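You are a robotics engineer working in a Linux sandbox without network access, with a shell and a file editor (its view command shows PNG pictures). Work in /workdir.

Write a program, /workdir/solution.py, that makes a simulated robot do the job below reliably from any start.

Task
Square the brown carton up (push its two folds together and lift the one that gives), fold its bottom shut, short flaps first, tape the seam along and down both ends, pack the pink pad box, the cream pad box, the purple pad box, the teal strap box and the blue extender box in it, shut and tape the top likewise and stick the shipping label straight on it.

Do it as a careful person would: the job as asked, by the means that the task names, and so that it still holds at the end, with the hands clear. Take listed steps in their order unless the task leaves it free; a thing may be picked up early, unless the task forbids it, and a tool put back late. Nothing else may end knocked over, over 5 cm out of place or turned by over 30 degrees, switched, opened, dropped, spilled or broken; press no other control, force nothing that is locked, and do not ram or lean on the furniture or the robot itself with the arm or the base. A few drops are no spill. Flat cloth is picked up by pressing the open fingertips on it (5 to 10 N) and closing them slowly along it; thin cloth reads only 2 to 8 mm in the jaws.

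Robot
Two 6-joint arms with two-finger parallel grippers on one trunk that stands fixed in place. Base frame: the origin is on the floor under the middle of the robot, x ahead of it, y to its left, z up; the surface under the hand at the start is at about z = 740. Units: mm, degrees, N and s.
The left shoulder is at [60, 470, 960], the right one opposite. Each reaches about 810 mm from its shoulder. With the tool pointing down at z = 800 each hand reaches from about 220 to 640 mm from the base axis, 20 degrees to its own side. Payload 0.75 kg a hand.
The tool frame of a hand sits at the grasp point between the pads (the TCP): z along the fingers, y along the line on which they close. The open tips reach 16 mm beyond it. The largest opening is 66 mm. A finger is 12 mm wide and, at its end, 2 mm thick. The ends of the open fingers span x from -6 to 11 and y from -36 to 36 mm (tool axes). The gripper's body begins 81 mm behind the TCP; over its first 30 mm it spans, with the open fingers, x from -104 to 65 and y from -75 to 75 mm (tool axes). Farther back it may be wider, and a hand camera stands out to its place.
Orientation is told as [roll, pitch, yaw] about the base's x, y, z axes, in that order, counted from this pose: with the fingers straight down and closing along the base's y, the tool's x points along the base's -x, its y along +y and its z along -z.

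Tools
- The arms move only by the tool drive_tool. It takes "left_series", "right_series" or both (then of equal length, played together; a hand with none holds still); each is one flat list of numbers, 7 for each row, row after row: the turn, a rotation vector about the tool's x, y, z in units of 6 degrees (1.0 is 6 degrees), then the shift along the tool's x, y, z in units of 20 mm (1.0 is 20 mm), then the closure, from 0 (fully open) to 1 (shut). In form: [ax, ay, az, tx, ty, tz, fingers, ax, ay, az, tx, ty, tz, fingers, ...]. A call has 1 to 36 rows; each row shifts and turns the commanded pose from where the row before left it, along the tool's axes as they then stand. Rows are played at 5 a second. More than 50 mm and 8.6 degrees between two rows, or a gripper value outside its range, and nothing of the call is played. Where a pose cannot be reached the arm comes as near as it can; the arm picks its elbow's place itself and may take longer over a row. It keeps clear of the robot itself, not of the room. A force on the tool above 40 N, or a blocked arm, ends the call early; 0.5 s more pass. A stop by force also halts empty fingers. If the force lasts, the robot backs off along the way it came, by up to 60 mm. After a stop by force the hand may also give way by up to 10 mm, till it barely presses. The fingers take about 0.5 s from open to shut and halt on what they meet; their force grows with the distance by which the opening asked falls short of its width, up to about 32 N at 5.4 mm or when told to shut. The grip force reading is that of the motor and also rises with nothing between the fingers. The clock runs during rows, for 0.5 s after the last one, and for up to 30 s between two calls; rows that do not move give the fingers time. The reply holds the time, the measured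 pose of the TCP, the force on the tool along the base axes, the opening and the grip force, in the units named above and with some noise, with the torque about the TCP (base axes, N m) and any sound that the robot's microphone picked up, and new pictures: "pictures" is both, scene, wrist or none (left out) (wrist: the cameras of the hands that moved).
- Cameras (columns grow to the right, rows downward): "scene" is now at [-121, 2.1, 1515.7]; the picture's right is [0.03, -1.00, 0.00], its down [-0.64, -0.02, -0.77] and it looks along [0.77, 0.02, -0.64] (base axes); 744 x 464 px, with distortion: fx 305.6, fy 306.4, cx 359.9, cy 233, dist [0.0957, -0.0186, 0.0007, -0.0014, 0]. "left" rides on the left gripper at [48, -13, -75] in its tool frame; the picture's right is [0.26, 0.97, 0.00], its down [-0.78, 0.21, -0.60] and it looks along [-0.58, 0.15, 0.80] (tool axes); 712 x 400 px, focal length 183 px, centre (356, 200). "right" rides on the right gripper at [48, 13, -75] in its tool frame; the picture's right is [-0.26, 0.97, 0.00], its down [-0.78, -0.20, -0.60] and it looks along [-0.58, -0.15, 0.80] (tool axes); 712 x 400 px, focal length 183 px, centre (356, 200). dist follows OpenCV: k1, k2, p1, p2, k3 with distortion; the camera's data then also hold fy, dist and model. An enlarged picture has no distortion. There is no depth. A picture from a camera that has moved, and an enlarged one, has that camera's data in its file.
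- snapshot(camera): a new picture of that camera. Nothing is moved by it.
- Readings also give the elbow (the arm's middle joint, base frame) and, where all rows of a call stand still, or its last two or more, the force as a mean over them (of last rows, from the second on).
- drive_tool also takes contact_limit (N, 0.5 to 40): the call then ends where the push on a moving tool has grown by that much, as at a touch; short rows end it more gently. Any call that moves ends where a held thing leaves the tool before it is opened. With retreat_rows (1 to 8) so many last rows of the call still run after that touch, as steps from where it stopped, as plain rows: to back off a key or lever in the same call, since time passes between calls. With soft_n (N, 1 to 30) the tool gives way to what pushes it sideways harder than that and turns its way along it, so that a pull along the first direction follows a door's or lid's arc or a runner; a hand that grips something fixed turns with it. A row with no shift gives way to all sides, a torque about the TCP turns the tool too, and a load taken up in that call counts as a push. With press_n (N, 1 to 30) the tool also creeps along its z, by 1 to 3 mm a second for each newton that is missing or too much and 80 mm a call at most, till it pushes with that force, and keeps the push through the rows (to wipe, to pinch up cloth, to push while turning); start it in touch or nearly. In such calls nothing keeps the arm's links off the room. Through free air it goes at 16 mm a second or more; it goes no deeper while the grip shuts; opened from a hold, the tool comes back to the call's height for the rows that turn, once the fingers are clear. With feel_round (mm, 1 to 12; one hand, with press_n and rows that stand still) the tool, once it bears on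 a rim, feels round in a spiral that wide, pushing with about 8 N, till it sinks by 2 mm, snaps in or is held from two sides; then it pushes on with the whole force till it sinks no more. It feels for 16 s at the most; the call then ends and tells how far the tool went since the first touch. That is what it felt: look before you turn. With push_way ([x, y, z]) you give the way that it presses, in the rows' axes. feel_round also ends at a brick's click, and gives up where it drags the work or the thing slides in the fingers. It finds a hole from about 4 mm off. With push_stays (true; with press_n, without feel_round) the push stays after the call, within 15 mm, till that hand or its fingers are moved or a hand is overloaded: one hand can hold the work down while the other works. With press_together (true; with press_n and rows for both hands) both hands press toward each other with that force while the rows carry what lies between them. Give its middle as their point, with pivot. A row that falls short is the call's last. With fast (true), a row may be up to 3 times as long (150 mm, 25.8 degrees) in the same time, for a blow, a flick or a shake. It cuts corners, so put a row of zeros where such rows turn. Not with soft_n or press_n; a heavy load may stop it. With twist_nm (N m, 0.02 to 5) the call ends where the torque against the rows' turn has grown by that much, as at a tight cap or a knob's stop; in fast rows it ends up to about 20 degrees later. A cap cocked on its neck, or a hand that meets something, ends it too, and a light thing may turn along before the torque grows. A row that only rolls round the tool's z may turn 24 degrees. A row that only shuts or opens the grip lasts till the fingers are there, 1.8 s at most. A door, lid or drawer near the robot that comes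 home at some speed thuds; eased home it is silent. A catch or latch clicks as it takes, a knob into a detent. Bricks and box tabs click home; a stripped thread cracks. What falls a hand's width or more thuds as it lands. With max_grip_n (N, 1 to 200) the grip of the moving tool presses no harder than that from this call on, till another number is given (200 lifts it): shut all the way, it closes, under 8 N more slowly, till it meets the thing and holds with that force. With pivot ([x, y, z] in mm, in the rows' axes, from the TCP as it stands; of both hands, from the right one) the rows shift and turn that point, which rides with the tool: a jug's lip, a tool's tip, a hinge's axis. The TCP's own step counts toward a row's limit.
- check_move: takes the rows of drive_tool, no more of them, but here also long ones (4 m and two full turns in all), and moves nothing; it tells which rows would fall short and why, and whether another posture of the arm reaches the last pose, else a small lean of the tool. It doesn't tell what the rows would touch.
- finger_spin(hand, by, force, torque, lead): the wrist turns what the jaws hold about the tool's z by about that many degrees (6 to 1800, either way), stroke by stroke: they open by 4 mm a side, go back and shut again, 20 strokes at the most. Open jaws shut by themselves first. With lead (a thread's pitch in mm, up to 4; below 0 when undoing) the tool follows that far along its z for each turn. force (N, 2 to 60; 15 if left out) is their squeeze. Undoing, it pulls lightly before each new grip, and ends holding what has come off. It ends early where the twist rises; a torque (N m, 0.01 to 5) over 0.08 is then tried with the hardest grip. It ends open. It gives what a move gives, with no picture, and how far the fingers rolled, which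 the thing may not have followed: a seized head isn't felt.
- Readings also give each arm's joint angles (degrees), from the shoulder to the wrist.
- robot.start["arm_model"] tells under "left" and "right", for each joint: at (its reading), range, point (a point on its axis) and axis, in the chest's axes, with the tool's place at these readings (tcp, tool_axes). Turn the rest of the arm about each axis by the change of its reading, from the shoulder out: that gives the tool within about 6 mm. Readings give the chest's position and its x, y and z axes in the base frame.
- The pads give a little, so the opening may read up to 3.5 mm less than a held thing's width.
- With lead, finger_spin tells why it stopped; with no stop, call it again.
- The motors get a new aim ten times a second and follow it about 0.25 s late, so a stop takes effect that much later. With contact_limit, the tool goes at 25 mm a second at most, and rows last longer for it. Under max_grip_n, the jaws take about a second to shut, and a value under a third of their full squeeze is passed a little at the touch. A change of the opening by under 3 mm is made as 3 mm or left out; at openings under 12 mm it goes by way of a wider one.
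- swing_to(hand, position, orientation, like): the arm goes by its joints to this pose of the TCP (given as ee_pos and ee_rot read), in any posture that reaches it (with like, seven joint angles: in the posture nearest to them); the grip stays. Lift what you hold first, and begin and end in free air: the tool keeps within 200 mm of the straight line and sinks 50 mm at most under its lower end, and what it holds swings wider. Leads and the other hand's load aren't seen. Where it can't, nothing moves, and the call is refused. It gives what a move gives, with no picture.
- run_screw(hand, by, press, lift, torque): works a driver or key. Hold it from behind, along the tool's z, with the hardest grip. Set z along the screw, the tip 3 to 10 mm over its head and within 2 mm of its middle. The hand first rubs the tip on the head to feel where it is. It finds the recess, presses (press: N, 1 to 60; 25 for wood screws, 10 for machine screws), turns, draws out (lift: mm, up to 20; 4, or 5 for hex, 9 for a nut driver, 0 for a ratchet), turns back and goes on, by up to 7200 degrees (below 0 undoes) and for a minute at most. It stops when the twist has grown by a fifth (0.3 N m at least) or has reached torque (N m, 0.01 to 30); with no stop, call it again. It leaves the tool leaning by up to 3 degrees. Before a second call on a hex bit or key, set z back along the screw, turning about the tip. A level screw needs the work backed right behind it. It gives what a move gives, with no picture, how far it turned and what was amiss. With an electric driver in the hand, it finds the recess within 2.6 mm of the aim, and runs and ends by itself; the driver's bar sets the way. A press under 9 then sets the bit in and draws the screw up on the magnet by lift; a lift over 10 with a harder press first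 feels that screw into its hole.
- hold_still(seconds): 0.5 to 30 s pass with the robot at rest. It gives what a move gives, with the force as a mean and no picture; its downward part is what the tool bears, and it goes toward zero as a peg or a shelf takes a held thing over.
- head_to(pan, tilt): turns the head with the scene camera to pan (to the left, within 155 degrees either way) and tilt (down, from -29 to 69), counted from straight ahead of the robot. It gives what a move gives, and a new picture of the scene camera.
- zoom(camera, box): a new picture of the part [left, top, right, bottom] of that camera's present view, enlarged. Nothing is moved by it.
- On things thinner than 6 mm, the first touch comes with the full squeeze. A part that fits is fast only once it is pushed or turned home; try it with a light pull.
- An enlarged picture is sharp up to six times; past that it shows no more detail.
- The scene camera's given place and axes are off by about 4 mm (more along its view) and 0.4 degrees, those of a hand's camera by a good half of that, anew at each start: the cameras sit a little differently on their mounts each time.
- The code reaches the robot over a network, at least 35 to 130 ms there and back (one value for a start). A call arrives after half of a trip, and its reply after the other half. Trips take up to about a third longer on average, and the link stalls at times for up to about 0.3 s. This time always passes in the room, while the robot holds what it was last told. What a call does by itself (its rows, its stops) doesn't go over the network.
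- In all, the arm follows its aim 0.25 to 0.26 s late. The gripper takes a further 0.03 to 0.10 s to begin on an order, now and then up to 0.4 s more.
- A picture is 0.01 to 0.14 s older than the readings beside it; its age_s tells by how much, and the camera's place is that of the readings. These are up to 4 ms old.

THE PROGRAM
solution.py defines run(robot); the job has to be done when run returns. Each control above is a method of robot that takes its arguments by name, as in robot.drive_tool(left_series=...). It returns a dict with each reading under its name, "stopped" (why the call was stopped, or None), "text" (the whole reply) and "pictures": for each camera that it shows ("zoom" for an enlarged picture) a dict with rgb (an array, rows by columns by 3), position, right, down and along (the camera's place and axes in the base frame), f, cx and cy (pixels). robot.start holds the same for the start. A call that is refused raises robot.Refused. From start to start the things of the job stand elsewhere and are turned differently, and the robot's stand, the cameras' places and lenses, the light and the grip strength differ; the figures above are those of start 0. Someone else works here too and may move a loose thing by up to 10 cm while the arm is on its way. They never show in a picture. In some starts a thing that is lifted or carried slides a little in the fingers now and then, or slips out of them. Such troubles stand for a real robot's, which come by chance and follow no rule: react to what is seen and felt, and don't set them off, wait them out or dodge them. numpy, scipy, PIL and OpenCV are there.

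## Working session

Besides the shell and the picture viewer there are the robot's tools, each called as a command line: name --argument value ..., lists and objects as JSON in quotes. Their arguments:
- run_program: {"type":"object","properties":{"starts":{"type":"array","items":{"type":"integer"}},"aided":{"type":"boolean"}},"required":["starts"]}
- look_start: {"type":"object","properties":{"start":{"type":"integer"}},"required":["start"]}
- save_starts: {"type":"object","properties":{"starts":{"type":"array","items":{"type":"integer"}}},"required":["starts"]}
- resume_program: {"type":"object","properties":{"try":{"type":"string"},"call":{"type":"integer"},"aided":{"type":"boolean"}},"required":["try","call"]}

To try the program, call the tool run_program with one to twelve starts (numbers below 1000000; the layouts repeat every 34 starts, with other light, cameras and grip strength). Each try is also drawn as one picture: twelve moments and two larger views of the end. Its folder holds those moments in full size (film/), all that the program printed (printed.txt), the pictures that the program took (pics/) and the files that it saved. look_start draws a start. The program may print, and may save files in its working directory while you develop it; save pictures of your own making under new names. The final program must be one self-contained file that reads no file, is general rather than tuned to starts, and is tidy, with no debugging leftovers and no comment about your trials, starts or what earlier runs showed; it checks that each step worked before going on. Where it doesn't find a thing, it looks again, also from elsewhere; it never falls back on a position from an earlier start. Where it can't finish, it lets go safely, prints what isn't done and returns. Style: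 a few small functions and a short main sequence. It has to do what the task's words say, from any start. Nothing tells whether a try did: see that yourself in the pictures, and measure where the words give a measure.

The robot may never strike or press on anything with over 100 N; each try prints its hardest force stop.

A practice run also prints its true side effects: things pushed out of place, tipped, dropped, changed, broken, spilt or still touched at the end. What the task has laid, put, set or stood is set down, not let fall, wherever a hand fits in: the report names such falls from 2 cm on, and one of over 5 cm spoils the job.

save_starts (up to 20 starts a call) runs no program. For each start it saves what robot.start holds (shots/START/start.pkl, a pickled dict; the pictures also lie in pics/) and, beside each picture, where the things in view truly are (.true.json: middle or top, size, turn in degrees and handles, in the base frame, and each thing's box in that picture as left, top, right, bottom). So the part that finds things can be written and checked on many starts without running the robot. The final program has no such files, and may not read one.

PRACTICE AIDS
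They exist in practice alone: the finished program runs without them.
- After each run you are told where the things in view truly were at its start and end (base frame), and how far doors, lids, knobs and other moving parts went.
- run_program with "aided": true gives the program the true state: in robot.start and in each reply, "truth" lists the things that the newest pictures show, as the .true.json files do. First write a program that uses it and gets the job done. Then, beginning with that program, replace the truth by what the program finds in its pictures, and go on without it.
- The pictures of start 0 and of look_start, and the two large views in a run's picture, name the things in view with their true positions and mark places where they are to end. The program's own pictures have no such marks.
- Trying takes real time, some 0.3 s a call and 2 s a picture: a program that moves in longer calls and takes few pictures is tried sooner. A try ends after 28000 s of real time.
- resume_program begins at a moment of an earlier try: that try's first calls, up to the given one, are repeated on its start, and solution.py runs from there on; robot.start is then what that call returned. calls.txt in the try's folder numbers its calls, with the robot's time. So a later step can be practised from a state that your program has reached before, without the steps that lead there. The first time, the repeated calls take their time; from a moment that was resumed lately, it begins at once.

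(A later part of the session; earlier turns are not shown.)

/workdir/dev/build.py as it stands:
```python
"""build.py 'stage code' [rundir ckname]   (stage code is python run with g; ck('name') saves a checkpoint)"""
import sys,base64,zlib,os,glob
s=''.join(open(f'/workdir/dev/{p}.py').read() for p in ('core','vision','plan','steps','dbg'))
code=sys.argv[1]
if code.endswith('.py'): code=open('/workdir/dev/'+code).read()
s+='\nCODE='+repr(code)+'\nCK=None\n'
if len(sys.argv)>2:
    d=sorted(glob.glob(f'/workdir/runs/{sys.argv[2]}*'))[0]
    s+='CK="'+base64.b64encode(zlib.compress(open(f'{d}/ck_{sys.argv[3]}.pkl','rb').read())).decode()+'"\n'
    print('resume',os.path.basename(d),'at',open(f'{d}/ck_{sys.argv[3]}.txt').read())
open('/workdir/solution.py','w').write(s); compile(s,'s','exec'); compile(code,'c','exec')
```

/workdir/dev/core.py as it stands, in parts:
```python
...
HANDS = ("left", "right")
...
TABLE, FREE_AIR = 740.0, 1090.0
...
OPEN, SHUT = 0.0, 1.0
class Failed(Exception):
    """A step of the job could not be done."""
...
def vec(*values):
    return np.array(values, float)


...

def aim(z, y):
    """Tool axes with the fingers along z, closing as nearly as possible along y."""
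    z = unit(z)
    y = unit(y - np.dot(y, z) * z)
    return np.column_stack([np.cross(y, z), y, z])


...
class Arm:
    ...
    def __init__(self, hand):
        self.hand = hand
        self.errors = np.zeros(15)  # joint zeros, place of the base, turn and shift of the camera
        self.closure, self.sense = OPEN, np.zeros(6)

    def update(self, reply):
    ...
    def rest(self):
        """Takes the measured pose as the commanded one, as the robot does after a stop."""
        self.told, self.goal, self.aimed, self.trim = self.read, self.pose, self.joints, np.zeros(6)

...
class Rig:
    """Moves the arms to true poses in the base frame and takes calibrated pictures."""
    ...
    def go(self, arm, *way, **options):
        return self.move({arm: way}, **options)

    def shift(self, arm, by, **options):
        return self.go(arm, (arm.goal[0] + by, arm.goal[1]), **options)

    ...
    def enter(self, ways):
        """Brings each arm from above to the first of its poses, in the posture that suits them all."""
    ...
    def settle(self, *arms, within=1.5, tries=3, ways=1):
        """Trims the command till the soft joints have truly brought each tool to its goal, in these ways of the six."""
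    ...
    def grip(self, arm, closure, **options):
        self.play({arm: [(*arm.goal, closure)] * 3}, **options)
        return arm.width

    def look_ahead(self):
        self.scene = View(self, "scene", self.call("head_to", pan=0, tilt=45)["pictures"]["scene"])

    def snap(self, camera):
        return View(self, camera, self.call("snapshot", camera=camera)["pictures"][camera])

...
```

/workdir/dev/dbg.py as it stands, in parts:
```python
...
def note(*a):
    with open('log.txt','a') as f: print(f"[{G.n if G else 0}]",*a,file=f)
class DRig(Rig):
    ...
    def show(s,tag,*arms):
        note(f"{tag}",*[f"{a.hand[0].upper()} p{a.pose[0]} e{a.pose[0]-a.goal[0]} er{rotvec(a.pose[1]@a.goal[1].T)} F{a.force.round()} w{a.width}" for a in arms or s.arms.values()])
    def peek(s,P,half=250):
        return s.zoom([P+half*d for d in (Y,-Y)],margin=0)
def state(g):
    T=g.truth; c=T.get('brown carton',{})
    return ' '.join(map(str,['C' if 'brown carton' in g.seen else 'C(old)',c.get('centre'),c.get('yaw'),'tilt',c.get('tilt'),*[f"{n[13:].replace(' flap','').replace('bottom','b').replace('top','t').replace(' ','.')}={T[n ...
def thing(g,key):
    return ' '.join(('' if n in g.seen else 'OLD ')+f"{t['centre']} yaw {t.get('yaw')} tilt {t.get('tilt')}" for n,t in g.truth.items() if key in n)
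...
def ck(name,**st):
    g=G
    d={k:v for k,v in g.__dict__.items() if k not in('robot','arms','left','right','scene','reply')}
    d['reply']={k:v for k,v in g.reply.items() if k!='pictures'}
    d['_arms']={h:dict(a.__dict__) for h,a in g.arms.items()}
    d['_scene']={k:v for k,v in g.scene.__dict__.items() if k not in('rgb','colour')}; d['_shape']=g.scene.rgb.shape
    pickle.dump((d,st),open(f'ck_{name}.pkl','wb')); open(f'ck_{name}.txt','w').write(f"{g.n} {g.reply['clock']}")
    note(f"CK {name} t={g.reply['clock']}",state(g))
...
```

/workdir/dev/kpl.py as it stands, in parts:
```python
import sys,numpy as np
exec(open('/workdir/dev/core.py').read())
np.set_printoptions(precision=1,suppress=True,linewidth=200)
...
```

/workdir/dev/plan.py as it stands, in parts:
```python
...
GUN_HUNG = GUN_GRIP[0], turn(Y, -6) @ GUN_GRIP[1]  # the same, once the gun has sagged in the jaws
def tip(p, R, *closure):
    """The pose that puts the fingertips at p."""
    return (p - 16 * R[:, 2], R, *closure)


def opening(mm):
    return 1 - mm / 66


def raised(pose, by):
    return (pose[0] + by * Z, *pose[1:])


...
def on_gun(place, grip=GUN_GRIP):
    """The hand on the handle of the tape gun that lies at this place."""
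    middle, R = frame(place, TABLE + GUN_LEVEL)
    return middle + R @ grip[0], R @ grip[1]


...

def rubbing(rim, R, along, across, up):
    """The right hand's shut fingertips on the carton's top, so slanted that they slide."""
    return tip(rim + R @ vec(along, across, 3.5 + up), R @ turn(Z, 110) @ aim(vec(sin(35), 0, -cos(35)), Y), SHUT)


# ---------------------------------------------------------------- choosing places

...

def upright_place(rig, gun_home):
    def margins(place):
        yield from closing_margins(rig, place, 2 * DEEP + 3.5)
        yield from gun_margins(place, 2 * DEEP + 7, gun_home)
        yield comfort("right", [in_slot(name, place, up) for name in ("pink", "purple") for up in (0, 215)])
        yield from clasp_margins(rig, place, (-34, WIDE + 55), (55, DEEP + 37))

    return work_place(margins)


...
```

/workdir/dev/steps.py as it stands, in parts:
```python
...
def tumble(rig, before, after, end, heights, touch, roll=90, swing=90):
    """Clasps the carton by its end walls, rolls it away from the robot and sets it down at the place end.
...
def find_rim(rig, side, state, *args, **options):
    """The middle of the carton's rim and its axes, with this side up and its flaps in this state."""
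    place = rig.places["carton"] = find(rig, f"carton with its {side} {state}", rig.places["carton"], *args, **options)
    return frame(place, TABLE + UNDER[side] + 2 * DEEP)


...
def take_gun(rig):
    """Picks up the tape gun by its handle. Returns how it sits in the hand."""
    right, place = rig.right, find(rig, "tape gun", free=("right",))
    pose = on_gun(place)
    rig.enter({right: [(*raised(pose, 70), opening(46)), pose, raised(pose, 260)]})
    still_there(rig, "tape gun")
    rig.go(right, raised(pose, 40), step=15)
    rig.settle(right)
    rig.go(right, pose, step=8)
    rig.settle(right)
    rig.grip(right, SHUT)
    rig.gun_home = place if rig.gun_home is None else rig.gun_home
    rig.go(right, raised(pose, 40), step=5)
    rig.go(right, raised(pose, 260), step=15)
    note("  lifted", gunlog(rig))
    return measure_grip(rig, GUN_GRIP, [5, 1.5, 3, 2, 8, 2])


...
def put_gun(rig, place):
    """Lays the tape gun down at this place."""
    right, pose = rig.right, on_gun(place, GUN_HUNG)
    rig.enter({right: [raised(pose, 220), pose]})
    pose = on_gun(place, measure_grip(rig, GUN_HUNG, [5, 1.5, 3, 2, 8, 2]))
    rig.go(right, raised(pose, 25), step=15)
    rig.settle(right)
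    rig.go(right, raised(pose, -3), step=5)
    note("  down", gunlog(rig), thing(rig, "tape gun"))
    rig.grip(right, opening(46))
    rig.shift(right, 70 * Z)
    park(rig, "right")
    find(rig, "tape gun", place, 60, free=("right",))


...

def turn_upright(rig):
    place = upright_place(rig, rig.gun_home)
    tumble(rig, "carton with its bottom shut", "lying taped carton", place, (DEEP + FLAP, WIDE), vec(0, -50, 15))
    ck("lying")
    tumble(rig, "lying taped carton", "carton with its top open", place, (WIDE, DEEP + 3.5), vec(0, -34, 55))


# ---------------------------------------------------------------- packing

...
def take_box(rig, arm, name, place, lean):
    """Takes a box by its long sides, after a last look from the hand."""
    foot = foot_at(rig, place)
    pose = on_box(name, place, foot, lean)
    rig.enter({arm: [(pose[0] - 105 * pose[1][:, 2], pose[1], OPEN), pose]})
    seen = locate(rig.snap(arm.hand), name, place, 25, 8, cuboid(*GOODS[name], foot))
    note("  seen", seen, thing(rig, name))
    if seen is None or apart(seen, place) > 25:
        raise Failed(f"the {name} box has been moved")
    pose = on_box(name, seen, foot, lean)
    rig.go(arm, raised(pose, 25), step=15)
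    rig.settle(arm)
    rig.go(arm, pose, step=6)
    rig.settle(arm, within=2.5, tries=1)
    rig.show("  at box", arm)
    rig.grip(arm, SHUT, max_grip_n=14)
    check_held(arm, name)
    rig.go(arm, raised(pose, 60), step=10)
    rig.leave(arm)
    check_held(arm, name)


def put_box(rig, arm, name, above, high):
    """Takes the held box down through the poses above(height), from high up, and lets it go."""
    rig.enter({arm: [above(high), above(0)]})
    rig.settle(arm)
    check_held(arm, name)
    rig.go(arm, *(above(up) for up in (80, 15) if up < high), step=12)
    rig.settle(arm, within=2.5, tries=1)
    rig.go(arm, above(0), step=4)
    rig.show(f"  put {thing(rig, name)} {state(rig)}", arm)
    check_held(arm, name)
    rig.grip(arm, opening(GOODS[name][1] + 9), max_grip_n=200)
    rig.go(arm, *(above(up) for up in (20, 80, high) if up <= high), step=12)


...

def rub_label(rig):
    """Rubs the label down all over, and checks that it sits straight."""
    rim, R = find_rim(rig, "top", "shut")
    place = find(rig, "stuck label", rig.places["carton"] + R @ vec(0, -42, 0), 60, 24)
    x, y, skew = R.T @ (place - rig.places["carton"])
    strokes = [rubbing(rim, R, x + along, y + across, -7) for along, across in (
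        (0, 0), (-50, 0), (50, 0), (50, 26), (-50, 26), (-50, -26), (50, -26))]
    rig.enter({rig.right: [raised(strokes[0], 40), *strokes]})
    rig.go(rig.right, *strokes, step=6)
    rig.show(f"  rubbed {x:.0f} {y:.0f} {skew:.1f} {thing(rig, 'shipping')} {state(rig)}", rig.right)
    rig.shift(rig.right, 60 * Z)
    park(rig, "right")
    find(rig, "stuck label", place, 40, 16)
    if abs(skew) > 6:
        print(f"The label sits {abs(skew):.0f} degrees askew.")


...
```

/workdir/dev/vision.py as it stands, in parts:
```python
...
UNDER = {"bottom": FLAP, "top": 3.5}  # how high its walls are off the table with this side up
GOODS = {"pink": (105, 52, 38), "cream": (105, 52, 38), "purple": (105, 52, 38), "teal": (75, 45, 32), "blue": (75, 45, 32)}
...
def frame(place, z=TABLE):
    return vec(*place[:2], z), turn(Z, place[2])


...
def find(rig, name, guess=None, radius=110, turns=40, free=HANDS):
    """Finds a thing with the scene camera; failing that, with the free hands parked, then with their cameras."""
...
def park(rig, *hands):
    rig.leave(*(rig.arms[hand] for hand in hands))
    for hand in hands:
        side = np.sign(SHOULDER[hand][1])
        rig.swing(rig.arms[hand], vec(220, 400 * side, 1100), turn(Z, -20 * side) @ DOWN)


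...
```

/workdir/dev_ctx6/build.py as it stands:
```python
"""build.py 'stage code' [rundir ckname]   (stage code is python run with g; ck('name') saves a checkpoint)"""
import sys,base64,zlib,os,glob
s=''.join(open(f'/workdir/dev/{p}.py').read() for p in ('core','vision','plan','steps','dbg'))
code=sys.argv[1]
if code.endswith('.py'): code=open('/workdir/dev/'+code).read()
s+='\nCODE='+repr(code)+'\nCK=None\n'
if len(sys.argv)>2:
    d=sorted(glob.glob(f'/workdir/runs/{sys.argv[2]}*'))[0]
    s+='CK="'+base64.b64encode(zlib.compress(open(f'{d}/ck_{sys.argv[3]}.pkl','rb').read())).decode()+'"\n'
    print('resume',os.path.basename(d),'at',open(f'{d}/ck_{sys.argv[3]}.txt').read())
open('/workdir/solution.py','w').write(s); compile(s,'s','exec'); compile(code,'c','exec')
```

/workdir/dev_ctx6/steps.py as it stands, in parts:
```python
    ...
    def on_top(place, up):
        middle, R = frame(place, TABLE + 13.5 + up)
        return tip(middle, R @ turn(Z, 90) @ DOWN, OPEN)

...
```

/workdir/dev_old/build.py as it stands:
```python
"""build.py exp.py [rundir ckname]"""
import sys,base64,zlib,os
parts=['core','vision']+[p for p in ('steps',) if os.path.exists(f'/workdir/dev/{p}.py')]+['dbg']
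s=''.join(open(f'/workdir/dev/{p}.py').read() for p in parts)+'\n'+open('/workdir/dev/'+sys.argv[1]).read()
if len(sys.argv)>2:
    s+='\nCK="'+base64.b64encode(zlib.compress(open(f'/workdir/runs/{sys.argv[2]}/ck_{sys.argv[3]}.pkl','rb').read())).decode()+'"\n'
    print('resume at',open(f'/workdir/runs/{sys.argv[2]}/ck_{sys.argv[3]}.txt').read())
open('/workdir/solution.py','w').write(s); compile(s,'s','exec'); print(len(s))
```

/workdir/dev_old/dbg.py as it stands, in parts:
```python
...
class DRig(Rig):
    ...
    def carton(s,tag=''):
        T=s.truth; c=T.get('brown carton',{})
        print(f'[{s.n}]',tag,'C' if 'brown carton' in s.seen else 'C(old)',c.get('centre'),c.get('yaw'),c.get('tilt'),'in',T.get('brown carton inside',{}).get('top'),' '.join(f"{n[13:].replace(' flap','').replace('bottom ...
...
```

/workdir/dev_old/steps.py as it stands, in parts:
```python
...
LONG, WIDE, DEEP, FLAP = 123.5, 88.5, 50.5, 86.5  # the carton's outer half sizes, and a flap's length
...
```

```bash
cd /workdir; ls runs | tail -12; cat dev/x3.py dev/x4.py dev/x5.py dev/x6.py; cat dev/l2.sh dev/see.sh dev/off.py
```

```text
064_start5
065_start32
066_start32
067_start21
067_start32
067_start5
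068_start5
069_start5
070_start5
071_start5
072_start5
073_start5
calibrate(g); survey(g); ck('cal'); square_up(g); ck('sq'); turn_bottom_up(g); ck('up'); rim,R=fold_flaps(g,'bottom'); ck('held',rim=rim,R=R)
home=g.places['tape gun']; g.home=home
tape_seam(g,rim,R,vec(480,min(home[1],-560),5)); ck('taped'); g.peek(rim,200)
turn_upright(g,upright_place(g,home)); ck('upright')
A=g.right
def sw(q,like=True):
    q=np.array(q,float); p,Q=forward('right',q); kw=dict(like=np.insert(q,2,0).tolist()) if like else {}
    try:
        r=robot.swing_to(hand='right',position=p.tolist(),orientation=Rotation.from_matrix(Q@DOWN).as_euler('xyz',degrees=True).tolist(),**kw)
        A.update(r); A.rest(); note('ok',q,A.joints,p,r['clock']); return True
    except robot.Refused as e: note('REF',q,p,str(e)[:200]); return False
def chk(q):
    p,Q=forward('right',np.array(q,float)); p0,R0=A.read
    r=robot.check_move(right_series=[*(rotvec(R0.T@Q)/6).tolist(),*(R0.T@(p-p0)/20).tolist(),1.0]); note('chk',q,r['text'][:400])
q0=A.joints.copy()
chk([-0.5,-17.9,108.2,88.6,9.9,-17.2])
for q in ([-0.5,-17.9,108.2,88.6,20,-17.2],[-0.5,-17.9,108.2,66,9.9,-17.2],[-20,-17.9,108.2,88.6,9.9,-17.2],[-0.5,-10,115,88.6,9.9,-17.2],[-10,-17.9,108.2,88.6,40,-17.2],[-10,-17.9,108.2,22,9.9,-40],[-10,-17.9,108.2,22,-20,-40],[-10,-17.9,108.2,88,-25,-17]):
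    if sw(q): sw(q0)
sw([-10,-17.9,108.2,66,27,-25]); sw([-0.5,-17.9,108.2,88.6,9.9,-17.2]); sw([-0.5,-17.9,108.2,88.6,-20,-17.2]); sw([10,-17.9,108.2,120,-30,-5]); sw([26.9,-18.2,107.3,155.2,-42.7,6.4])
g.snap('scene')
for name in GOODS:
    pack(g,name); ck(name)
g.peek(frame(g.places['carton'])[0]+80*Z,200)
rim,R=fold_flaps(g,'top'); ck('held2',rim=rim,R=R)
tape_seam(g,rim,R,g.home); ck('taped2'); g.peek(rim,200)
stick_label(g); rub_label(g)
#!/bin/bash
# l2.sh NNN [from] [exclude] [width]: compact log
for d in /workdir/runs/$1*; do echo "== $(basename $d)"; sed -n "/${2:-CK cal}/,\$p" $d/log.txt | grep -v "${3:-xxxx}\|^ \|^$\|Traceback\|run_path\|\] EXC" | sed 's/np.float64//; s/(the readings are.*//; s/ er\[[^]]*\]//g; s/\.0\b//g; s/  */ /g; s/\[ /[/g' | awk '/ press [0-9]/{sub(/.*press/,""); printf "%s", $0; f=1; next} {if(f)print ""; f=0; print}' | cut -c1-${4:-230}; done
#!/bin/bash
# see.sh N [cols] [dir]: montage of the last N pictures of the newest run
d=${3:-$(ls -dt /workdir/runs/* | head -1)}
python3 /workdir/dev/mont.py /workdir/view/a.png ${2:-3} $(ls $d/pics/*.png | tail -$1)
echo $d
"""offline helpers: exec(open('/workdir/dev/off.py').read())"""
import os,pickle,json,glob
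for p in ('core','vision','plan'): exec(open(f'/workdir/dev/{p}.py').read())
np.set_printoptions(precision=1,suppress=True,linewidth=200)
note=print
class Fake:
    def __init__(s,n): s.start=pickle.load(open(f'/workdir/shots/{n}/start.pkl','rb'))
def startview(n,cam='scene'):
    r=Fake(n); g=Rig(r); return g,View(g,cam,r.start['pictures'][cam])
LAY=json.load(open('/workdir/dev/layouts.json')); LAY=[LAY[str(i)] for i in range(34)]
exec(open('/workdir/dev/clear.py').read())
class FakeRig:
    def __init__(s,n): s.edge=json.load(open('/workdir/dev/lay2.json'))[n]['edge']; s.places={k:np.array(v,float) for k,v in json.load(open('/workdir/dev/lay2.json'))[n]['places'].items()}

def state(g): return ''
def loadview(run,pic,ck='cal',ckrun=None):
    d=pickle.load(open(f'/workdir/runs/{ckrun or run}/ck_{ck}.pkl','rb'))[0]
    g=Rig(Fake(0)); g.scene_errors=d['scene_errors']; g.white=d['white']; g.places=d['places']; g.edge=d['edge']
    j=json.load(open(f'/workdir/runs/{run}/pics/{pic}.json')); j['rgb']=cv2.imread(f'/workdir/runs/{run}/pics/{pic}.png')[:,:,::-1].copy()
    return g,j
def draw(view,solids,name='/workdir/view/a.png'):
    im=np.ascontiguousarray(view.rgb[:,:,::-1]); im=cv2.resize(im,None,fx=2,fy=2); b,n=outline(view,solids)
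    for p in view.project(b@np.vstack(solids)): cv2.circle(im,tuple(int(c) for c in np.round((p+.5)*2-.5)),1,(0,255,0),-1)
    cv2.imwrite(name,im)
```

```bash
cd /workdir; ls runs/073*; cat runs/073*/log.txt | cut -c1-220; cat runs/073*/printed.txt | head
```

```text
calls.txt
film
film.png
kp.txt
log.txt
pics
printed.txt
solution.py
[673]   locate carton with its top shut scene [ 364.1 -197.2  -71.2] score 0.92 match 0.74
[674]   locate label scene [ 721.5 -294.6   19.8] score 0.80 match 0.91
[674]   best 18 25
[680]   locate label scene [ 721.6 -294.6   19.9] score 0.82 match 0.85
[686]   label 25 [683.0, -303.0, 877.0] yaw -70.0 tilt 39 [741.0, -279.0, 777.0] yaw -70.0 tilt 0
[696]   hanging [ 1.4 -0.3  0.5 15.8] 0.93 [318.0, -194.0, 912.0] yaw 20.0 tilt 40
[708]   locate carton with its top shut scene [ 364.4 -198.6  -70.8] score 0.76 match 0.72
[709]   locate stuck label scene [ 325.6 -212.6  -70.4] score 0.87 match 1.00
[713]   ! drive_tool ["right hand out of reach, approached as far as the arm can: row 31 (row 31: the arm can't take that pose from this posture; short by 4.0 mm and 0.0 degrees)"]
[713] EXC  1582, in run
    try: exec(CODE,env)
         ~~~~^^^^^^^^^^
  File "<string>", line 1, in <module>
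  File "solution.py", line 1494, in rub_label
    rig.go(rig.right, *strokes, step=6)
    ~~~~~~^^^^^^^^^^^^^^^^^^^^^^^^^^^^^
  File "solution.py", line 275, in go
    return self.move({arm: way}, **options)
           ~~~~~~~~~^^^^^^^^^^^^^^^^^^^^^^^
  File "solution.py", line 272, in move
    return self.play({arm: path[1:] for arm, path in paths.items()}, **options)
           ~~~~~~~~~^^^^^^^^^^^^^^^^^^^^^^^^^^^^^^^^^^^^^^^^^^^^^^^^^^^^^^^^^^^
  File "solution.py", line 259, in play
    heard += self.drive(paths, "drive_tool", **series, **options)
             ~~~~~~~~~~^^^^^^^^^^^^^^^^^^^^^^^^^^^^^^^^^^^^^^^^^^
  File "solution.py", line 215, in drive
    raise Failed(f"a move was cut short: {reply['stopped'] or 'out of reach'}")
<run_path>.Failed: a move was cut short: out of reach

[713] at exc L p[ 217.8  402.1 1100.4] e[-2.2  2.1  0.4] er[ 0.  -0.1  0.1] F[ 1. -0.  0.] w23.7 R p[ 330.1 -242.1  863.5] e[0. 0. 0.] er[0. 0. 0.] F[ 6. 12.  2.] w0.0
[713] C [458.0, -190.0, 792.0] -70.0 tilt 90 back.t=90 back.wall=89 front.t=90 left.t=90 left.wall=91 right.t=90 right.wall=91
EXC Failed('a move was cut short: out of reach')
```

```bash
cd /workdir; cp -r dev dev_ctx9; python3 - <<'EOF'
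import re
p='/workdir/dev/plan.py'; s=open(p).read()
a=s.index('def rubbing('); b=s.index('# ---------------------------------------------------------------- choosing places')
s=s[:a]+'''def on_top(place, along, up):
    """The right hand's open fingertips side by side on the label that lies at this place on the carton."""
    middle, R = frame(place, TABLE + UNDER["top"] + 2 * DEEP + 3.5)
    return tip(middle + R @ vec(along, 0, up), R @ aim(-Z, -Y), opening(46))


'''+s[b:]
open(p,'w').write(s)
p='/workdir/dev/steps.py'; s=open(p).read()
a=s.index('def rub_label(')
s=s[:a]+'''def press_label(rig):
    """Presses the label down from end to end, and checks that it sits straight."""
    _, R = find_rim(rig, "top", "shut")
    place = find(rig, "stuck label", rig.places["carton"] + R @ vec(0, -42, 0), 60, 24)
    dabs = [on_top(place, along, up) for along in (0, -24, -48, 24, 48) for up in (12, -3, -7, -7, 12)]
    rig.enter({rig.right: [raised(dabs[0], 20), *dabs]})
    rig.settle(rig.right)
    rig.go(rig.right, *dabs, step=7)
    rig.show(f"  pressed {thing(rig, 'shipping')} {state(rig)}", rig.right)
    park(rig, "right")
    find_rim(rig, "top", "shut")
    skew = find(rig, "stuck label", place, 40, 16)[2] - rig.places["carton"][2]
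    note("  skew", skew)
    if abs(skew) > 6:
        print(f"The label sits {abs(skew):.0f} degrees askew.")


# ---------------------------------------------------------------- the job

def let_go(rig, hands=HANDS):
    """Takes the hands away, after setting down what they hold where they took it."""
    for arm in map(rig.arms.get, hands):
        arm.rest()
        if arm.source is not None and arm.width > 10:
            rig.enter({arm: [raised(arm.source, 60), arm.source]})
            rig.go(arm, arm.source, step=6)
        rig.release(arm, min(66, arm.width + 20))
        rig.shift(arm, 40 * Z - 25 * arm.goal[1][:, 2], step=10)
    park(rig, *hands)


def attempt(rig, step, *args, hands=HANDS, tries=3):
    """Does a step; where it fails, lets go and begins it again."""
    for rig.attempt in range(tries):
        try:
            return step(rig, *args)
        except Failed as failure:
            print(f"{step.__name__}: {failure}")
            note("FAILED", step.__name__, failure, state(rig)); rig.show("  where"); rig.snap("scene")
            let_go(rig, hands)
    raise Failed(f"{step.__name__} did not work")


JOB = [(calibrate,), (survey,), (square_up,), (turn_bottom_up,), (close_bottom,), (lay_on_side,), (stand_upright,),
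       *((pack, name) for name in GOODS), (close_top,), (stick_label,), (press_label,)]


def run(robot):
    rig = Rig(robot)
    for done, step in enumerate(JOB):
        try:
            attempt(rig, *step)
        except Failed as failure:
            print(f"Stopped, as {failure}. Not done:", ", ".join(" ".join([step.__name__, *args]) for step, *args in JOB[done:]))
            return
'''
a=s.index('def turn_upright('); b=s.index('# ---------------------------------------------------------------- packing')
s=s[:a]+'''def lay_on_side(rig):
    tumble(rig, "carton with its bottom shut", "lying taped carton", upright_place(rig), (DEEP + FLAP, WIDE), vec(0, -50, 15))


def stand_upright(rig):
    tumble(rig, "lying taped carton", "carton with its top open", upright_place(rig), (WIDE, DEEP + 3.5), vec(0, -34, 55))


'''+s[b:]
s=s.replace('''    rig.grip(right, SHUT)
    rig.gun_home = place if''','''    rig.take(right, on_gun(place, GUN_HUNG))
    rig.gun_home = place if''')
s=s.replace('''    rig.grip(right, opening(46))
    rig.shift(right, 70 * Z)''','''    rig.release(right, 46)
    rig.shift(right, 70 * Z)''')
s=s.replace('''    rig.grip(arm, SHUT, max_grip_n=14)''','''    rig.take(arm, pose, 14)''')
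s=s.replace('''    rig.grip(arm, opening(GOODS[name][1] + 9), max_grip_n=200)''','''    rig.release(arm, GOODS[name][1] + 9)''')
open(p,'w').write(s)
p='/workdir/dev/plan.py'; s=open(p).read()
s=s.replace('def upright_place(rig, gun_home):','def upright_place(rig):').replace('2 * DEEP + 7, gun_home)','2 * DEEP + 7, rig.gun_home)')
open(p,'w').write(s)
p='/workdir/dev/core.py'; s=open(p).read()
s=s.replace('''        self.closure, self.sense = OPEN, np.zeros(6)
''','''        self.closure, self.sense, self.source = OPEN, np.zeros(6), None
''')
s=s.replace('''    def look_ahead(self):''','''    def take(self, arm, source, force=200):
        """Grips a thing that can be set down again at the pose source."""
        arm.source = source
        self.grip(arm, SHUT, max_grip_n=force)

    def release(self, arm, width):
        arm.source = None
        self.grip(arm, opening(width), max_grip_n=200)

    def look_ahead(self):''')
s=s.replace('''def aim(z, y):''','''def opening(mm):
    return 1 - mm / 66


def aim(z, y):''')
open(p,'w').write(s)
p='/workdir/dev/plan.py'; s=open(p).read()
s=s.replace('''def opening(mm):
    return 1 - mm / 66


''','')
open(p,'w').write(s)
p='/workdir/dev/dbg.py'; s=open(p).read()
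s+='''

def job(g,first=0,last=99):
    names=[(a[0] if a else f.__name__) for f,*a in JOB]
    first=names.index(first) if isinstance(first,str) else first; last=names.index(last) if isinstance(last,str) else last
    for name,step in list(zip(names,JOB))[first:last+1]:
        attempt(g,*step); ck(name)
        if name in('close_bottom','blue','close_top','press_label'): g.peek(frame(g.places['carton'])[0]+100*Z,190)
    note('JOB END')
'''
open(p,'w').write(s)
EOF
python3 dev/build.py "press_label(g)" 070_start5 laid
```

```text
resume 070_start5 at 725 1111.7
```

```bash
cd /workdir; python3 dev/build.py "job(g)"
```

```text
(no output)
```

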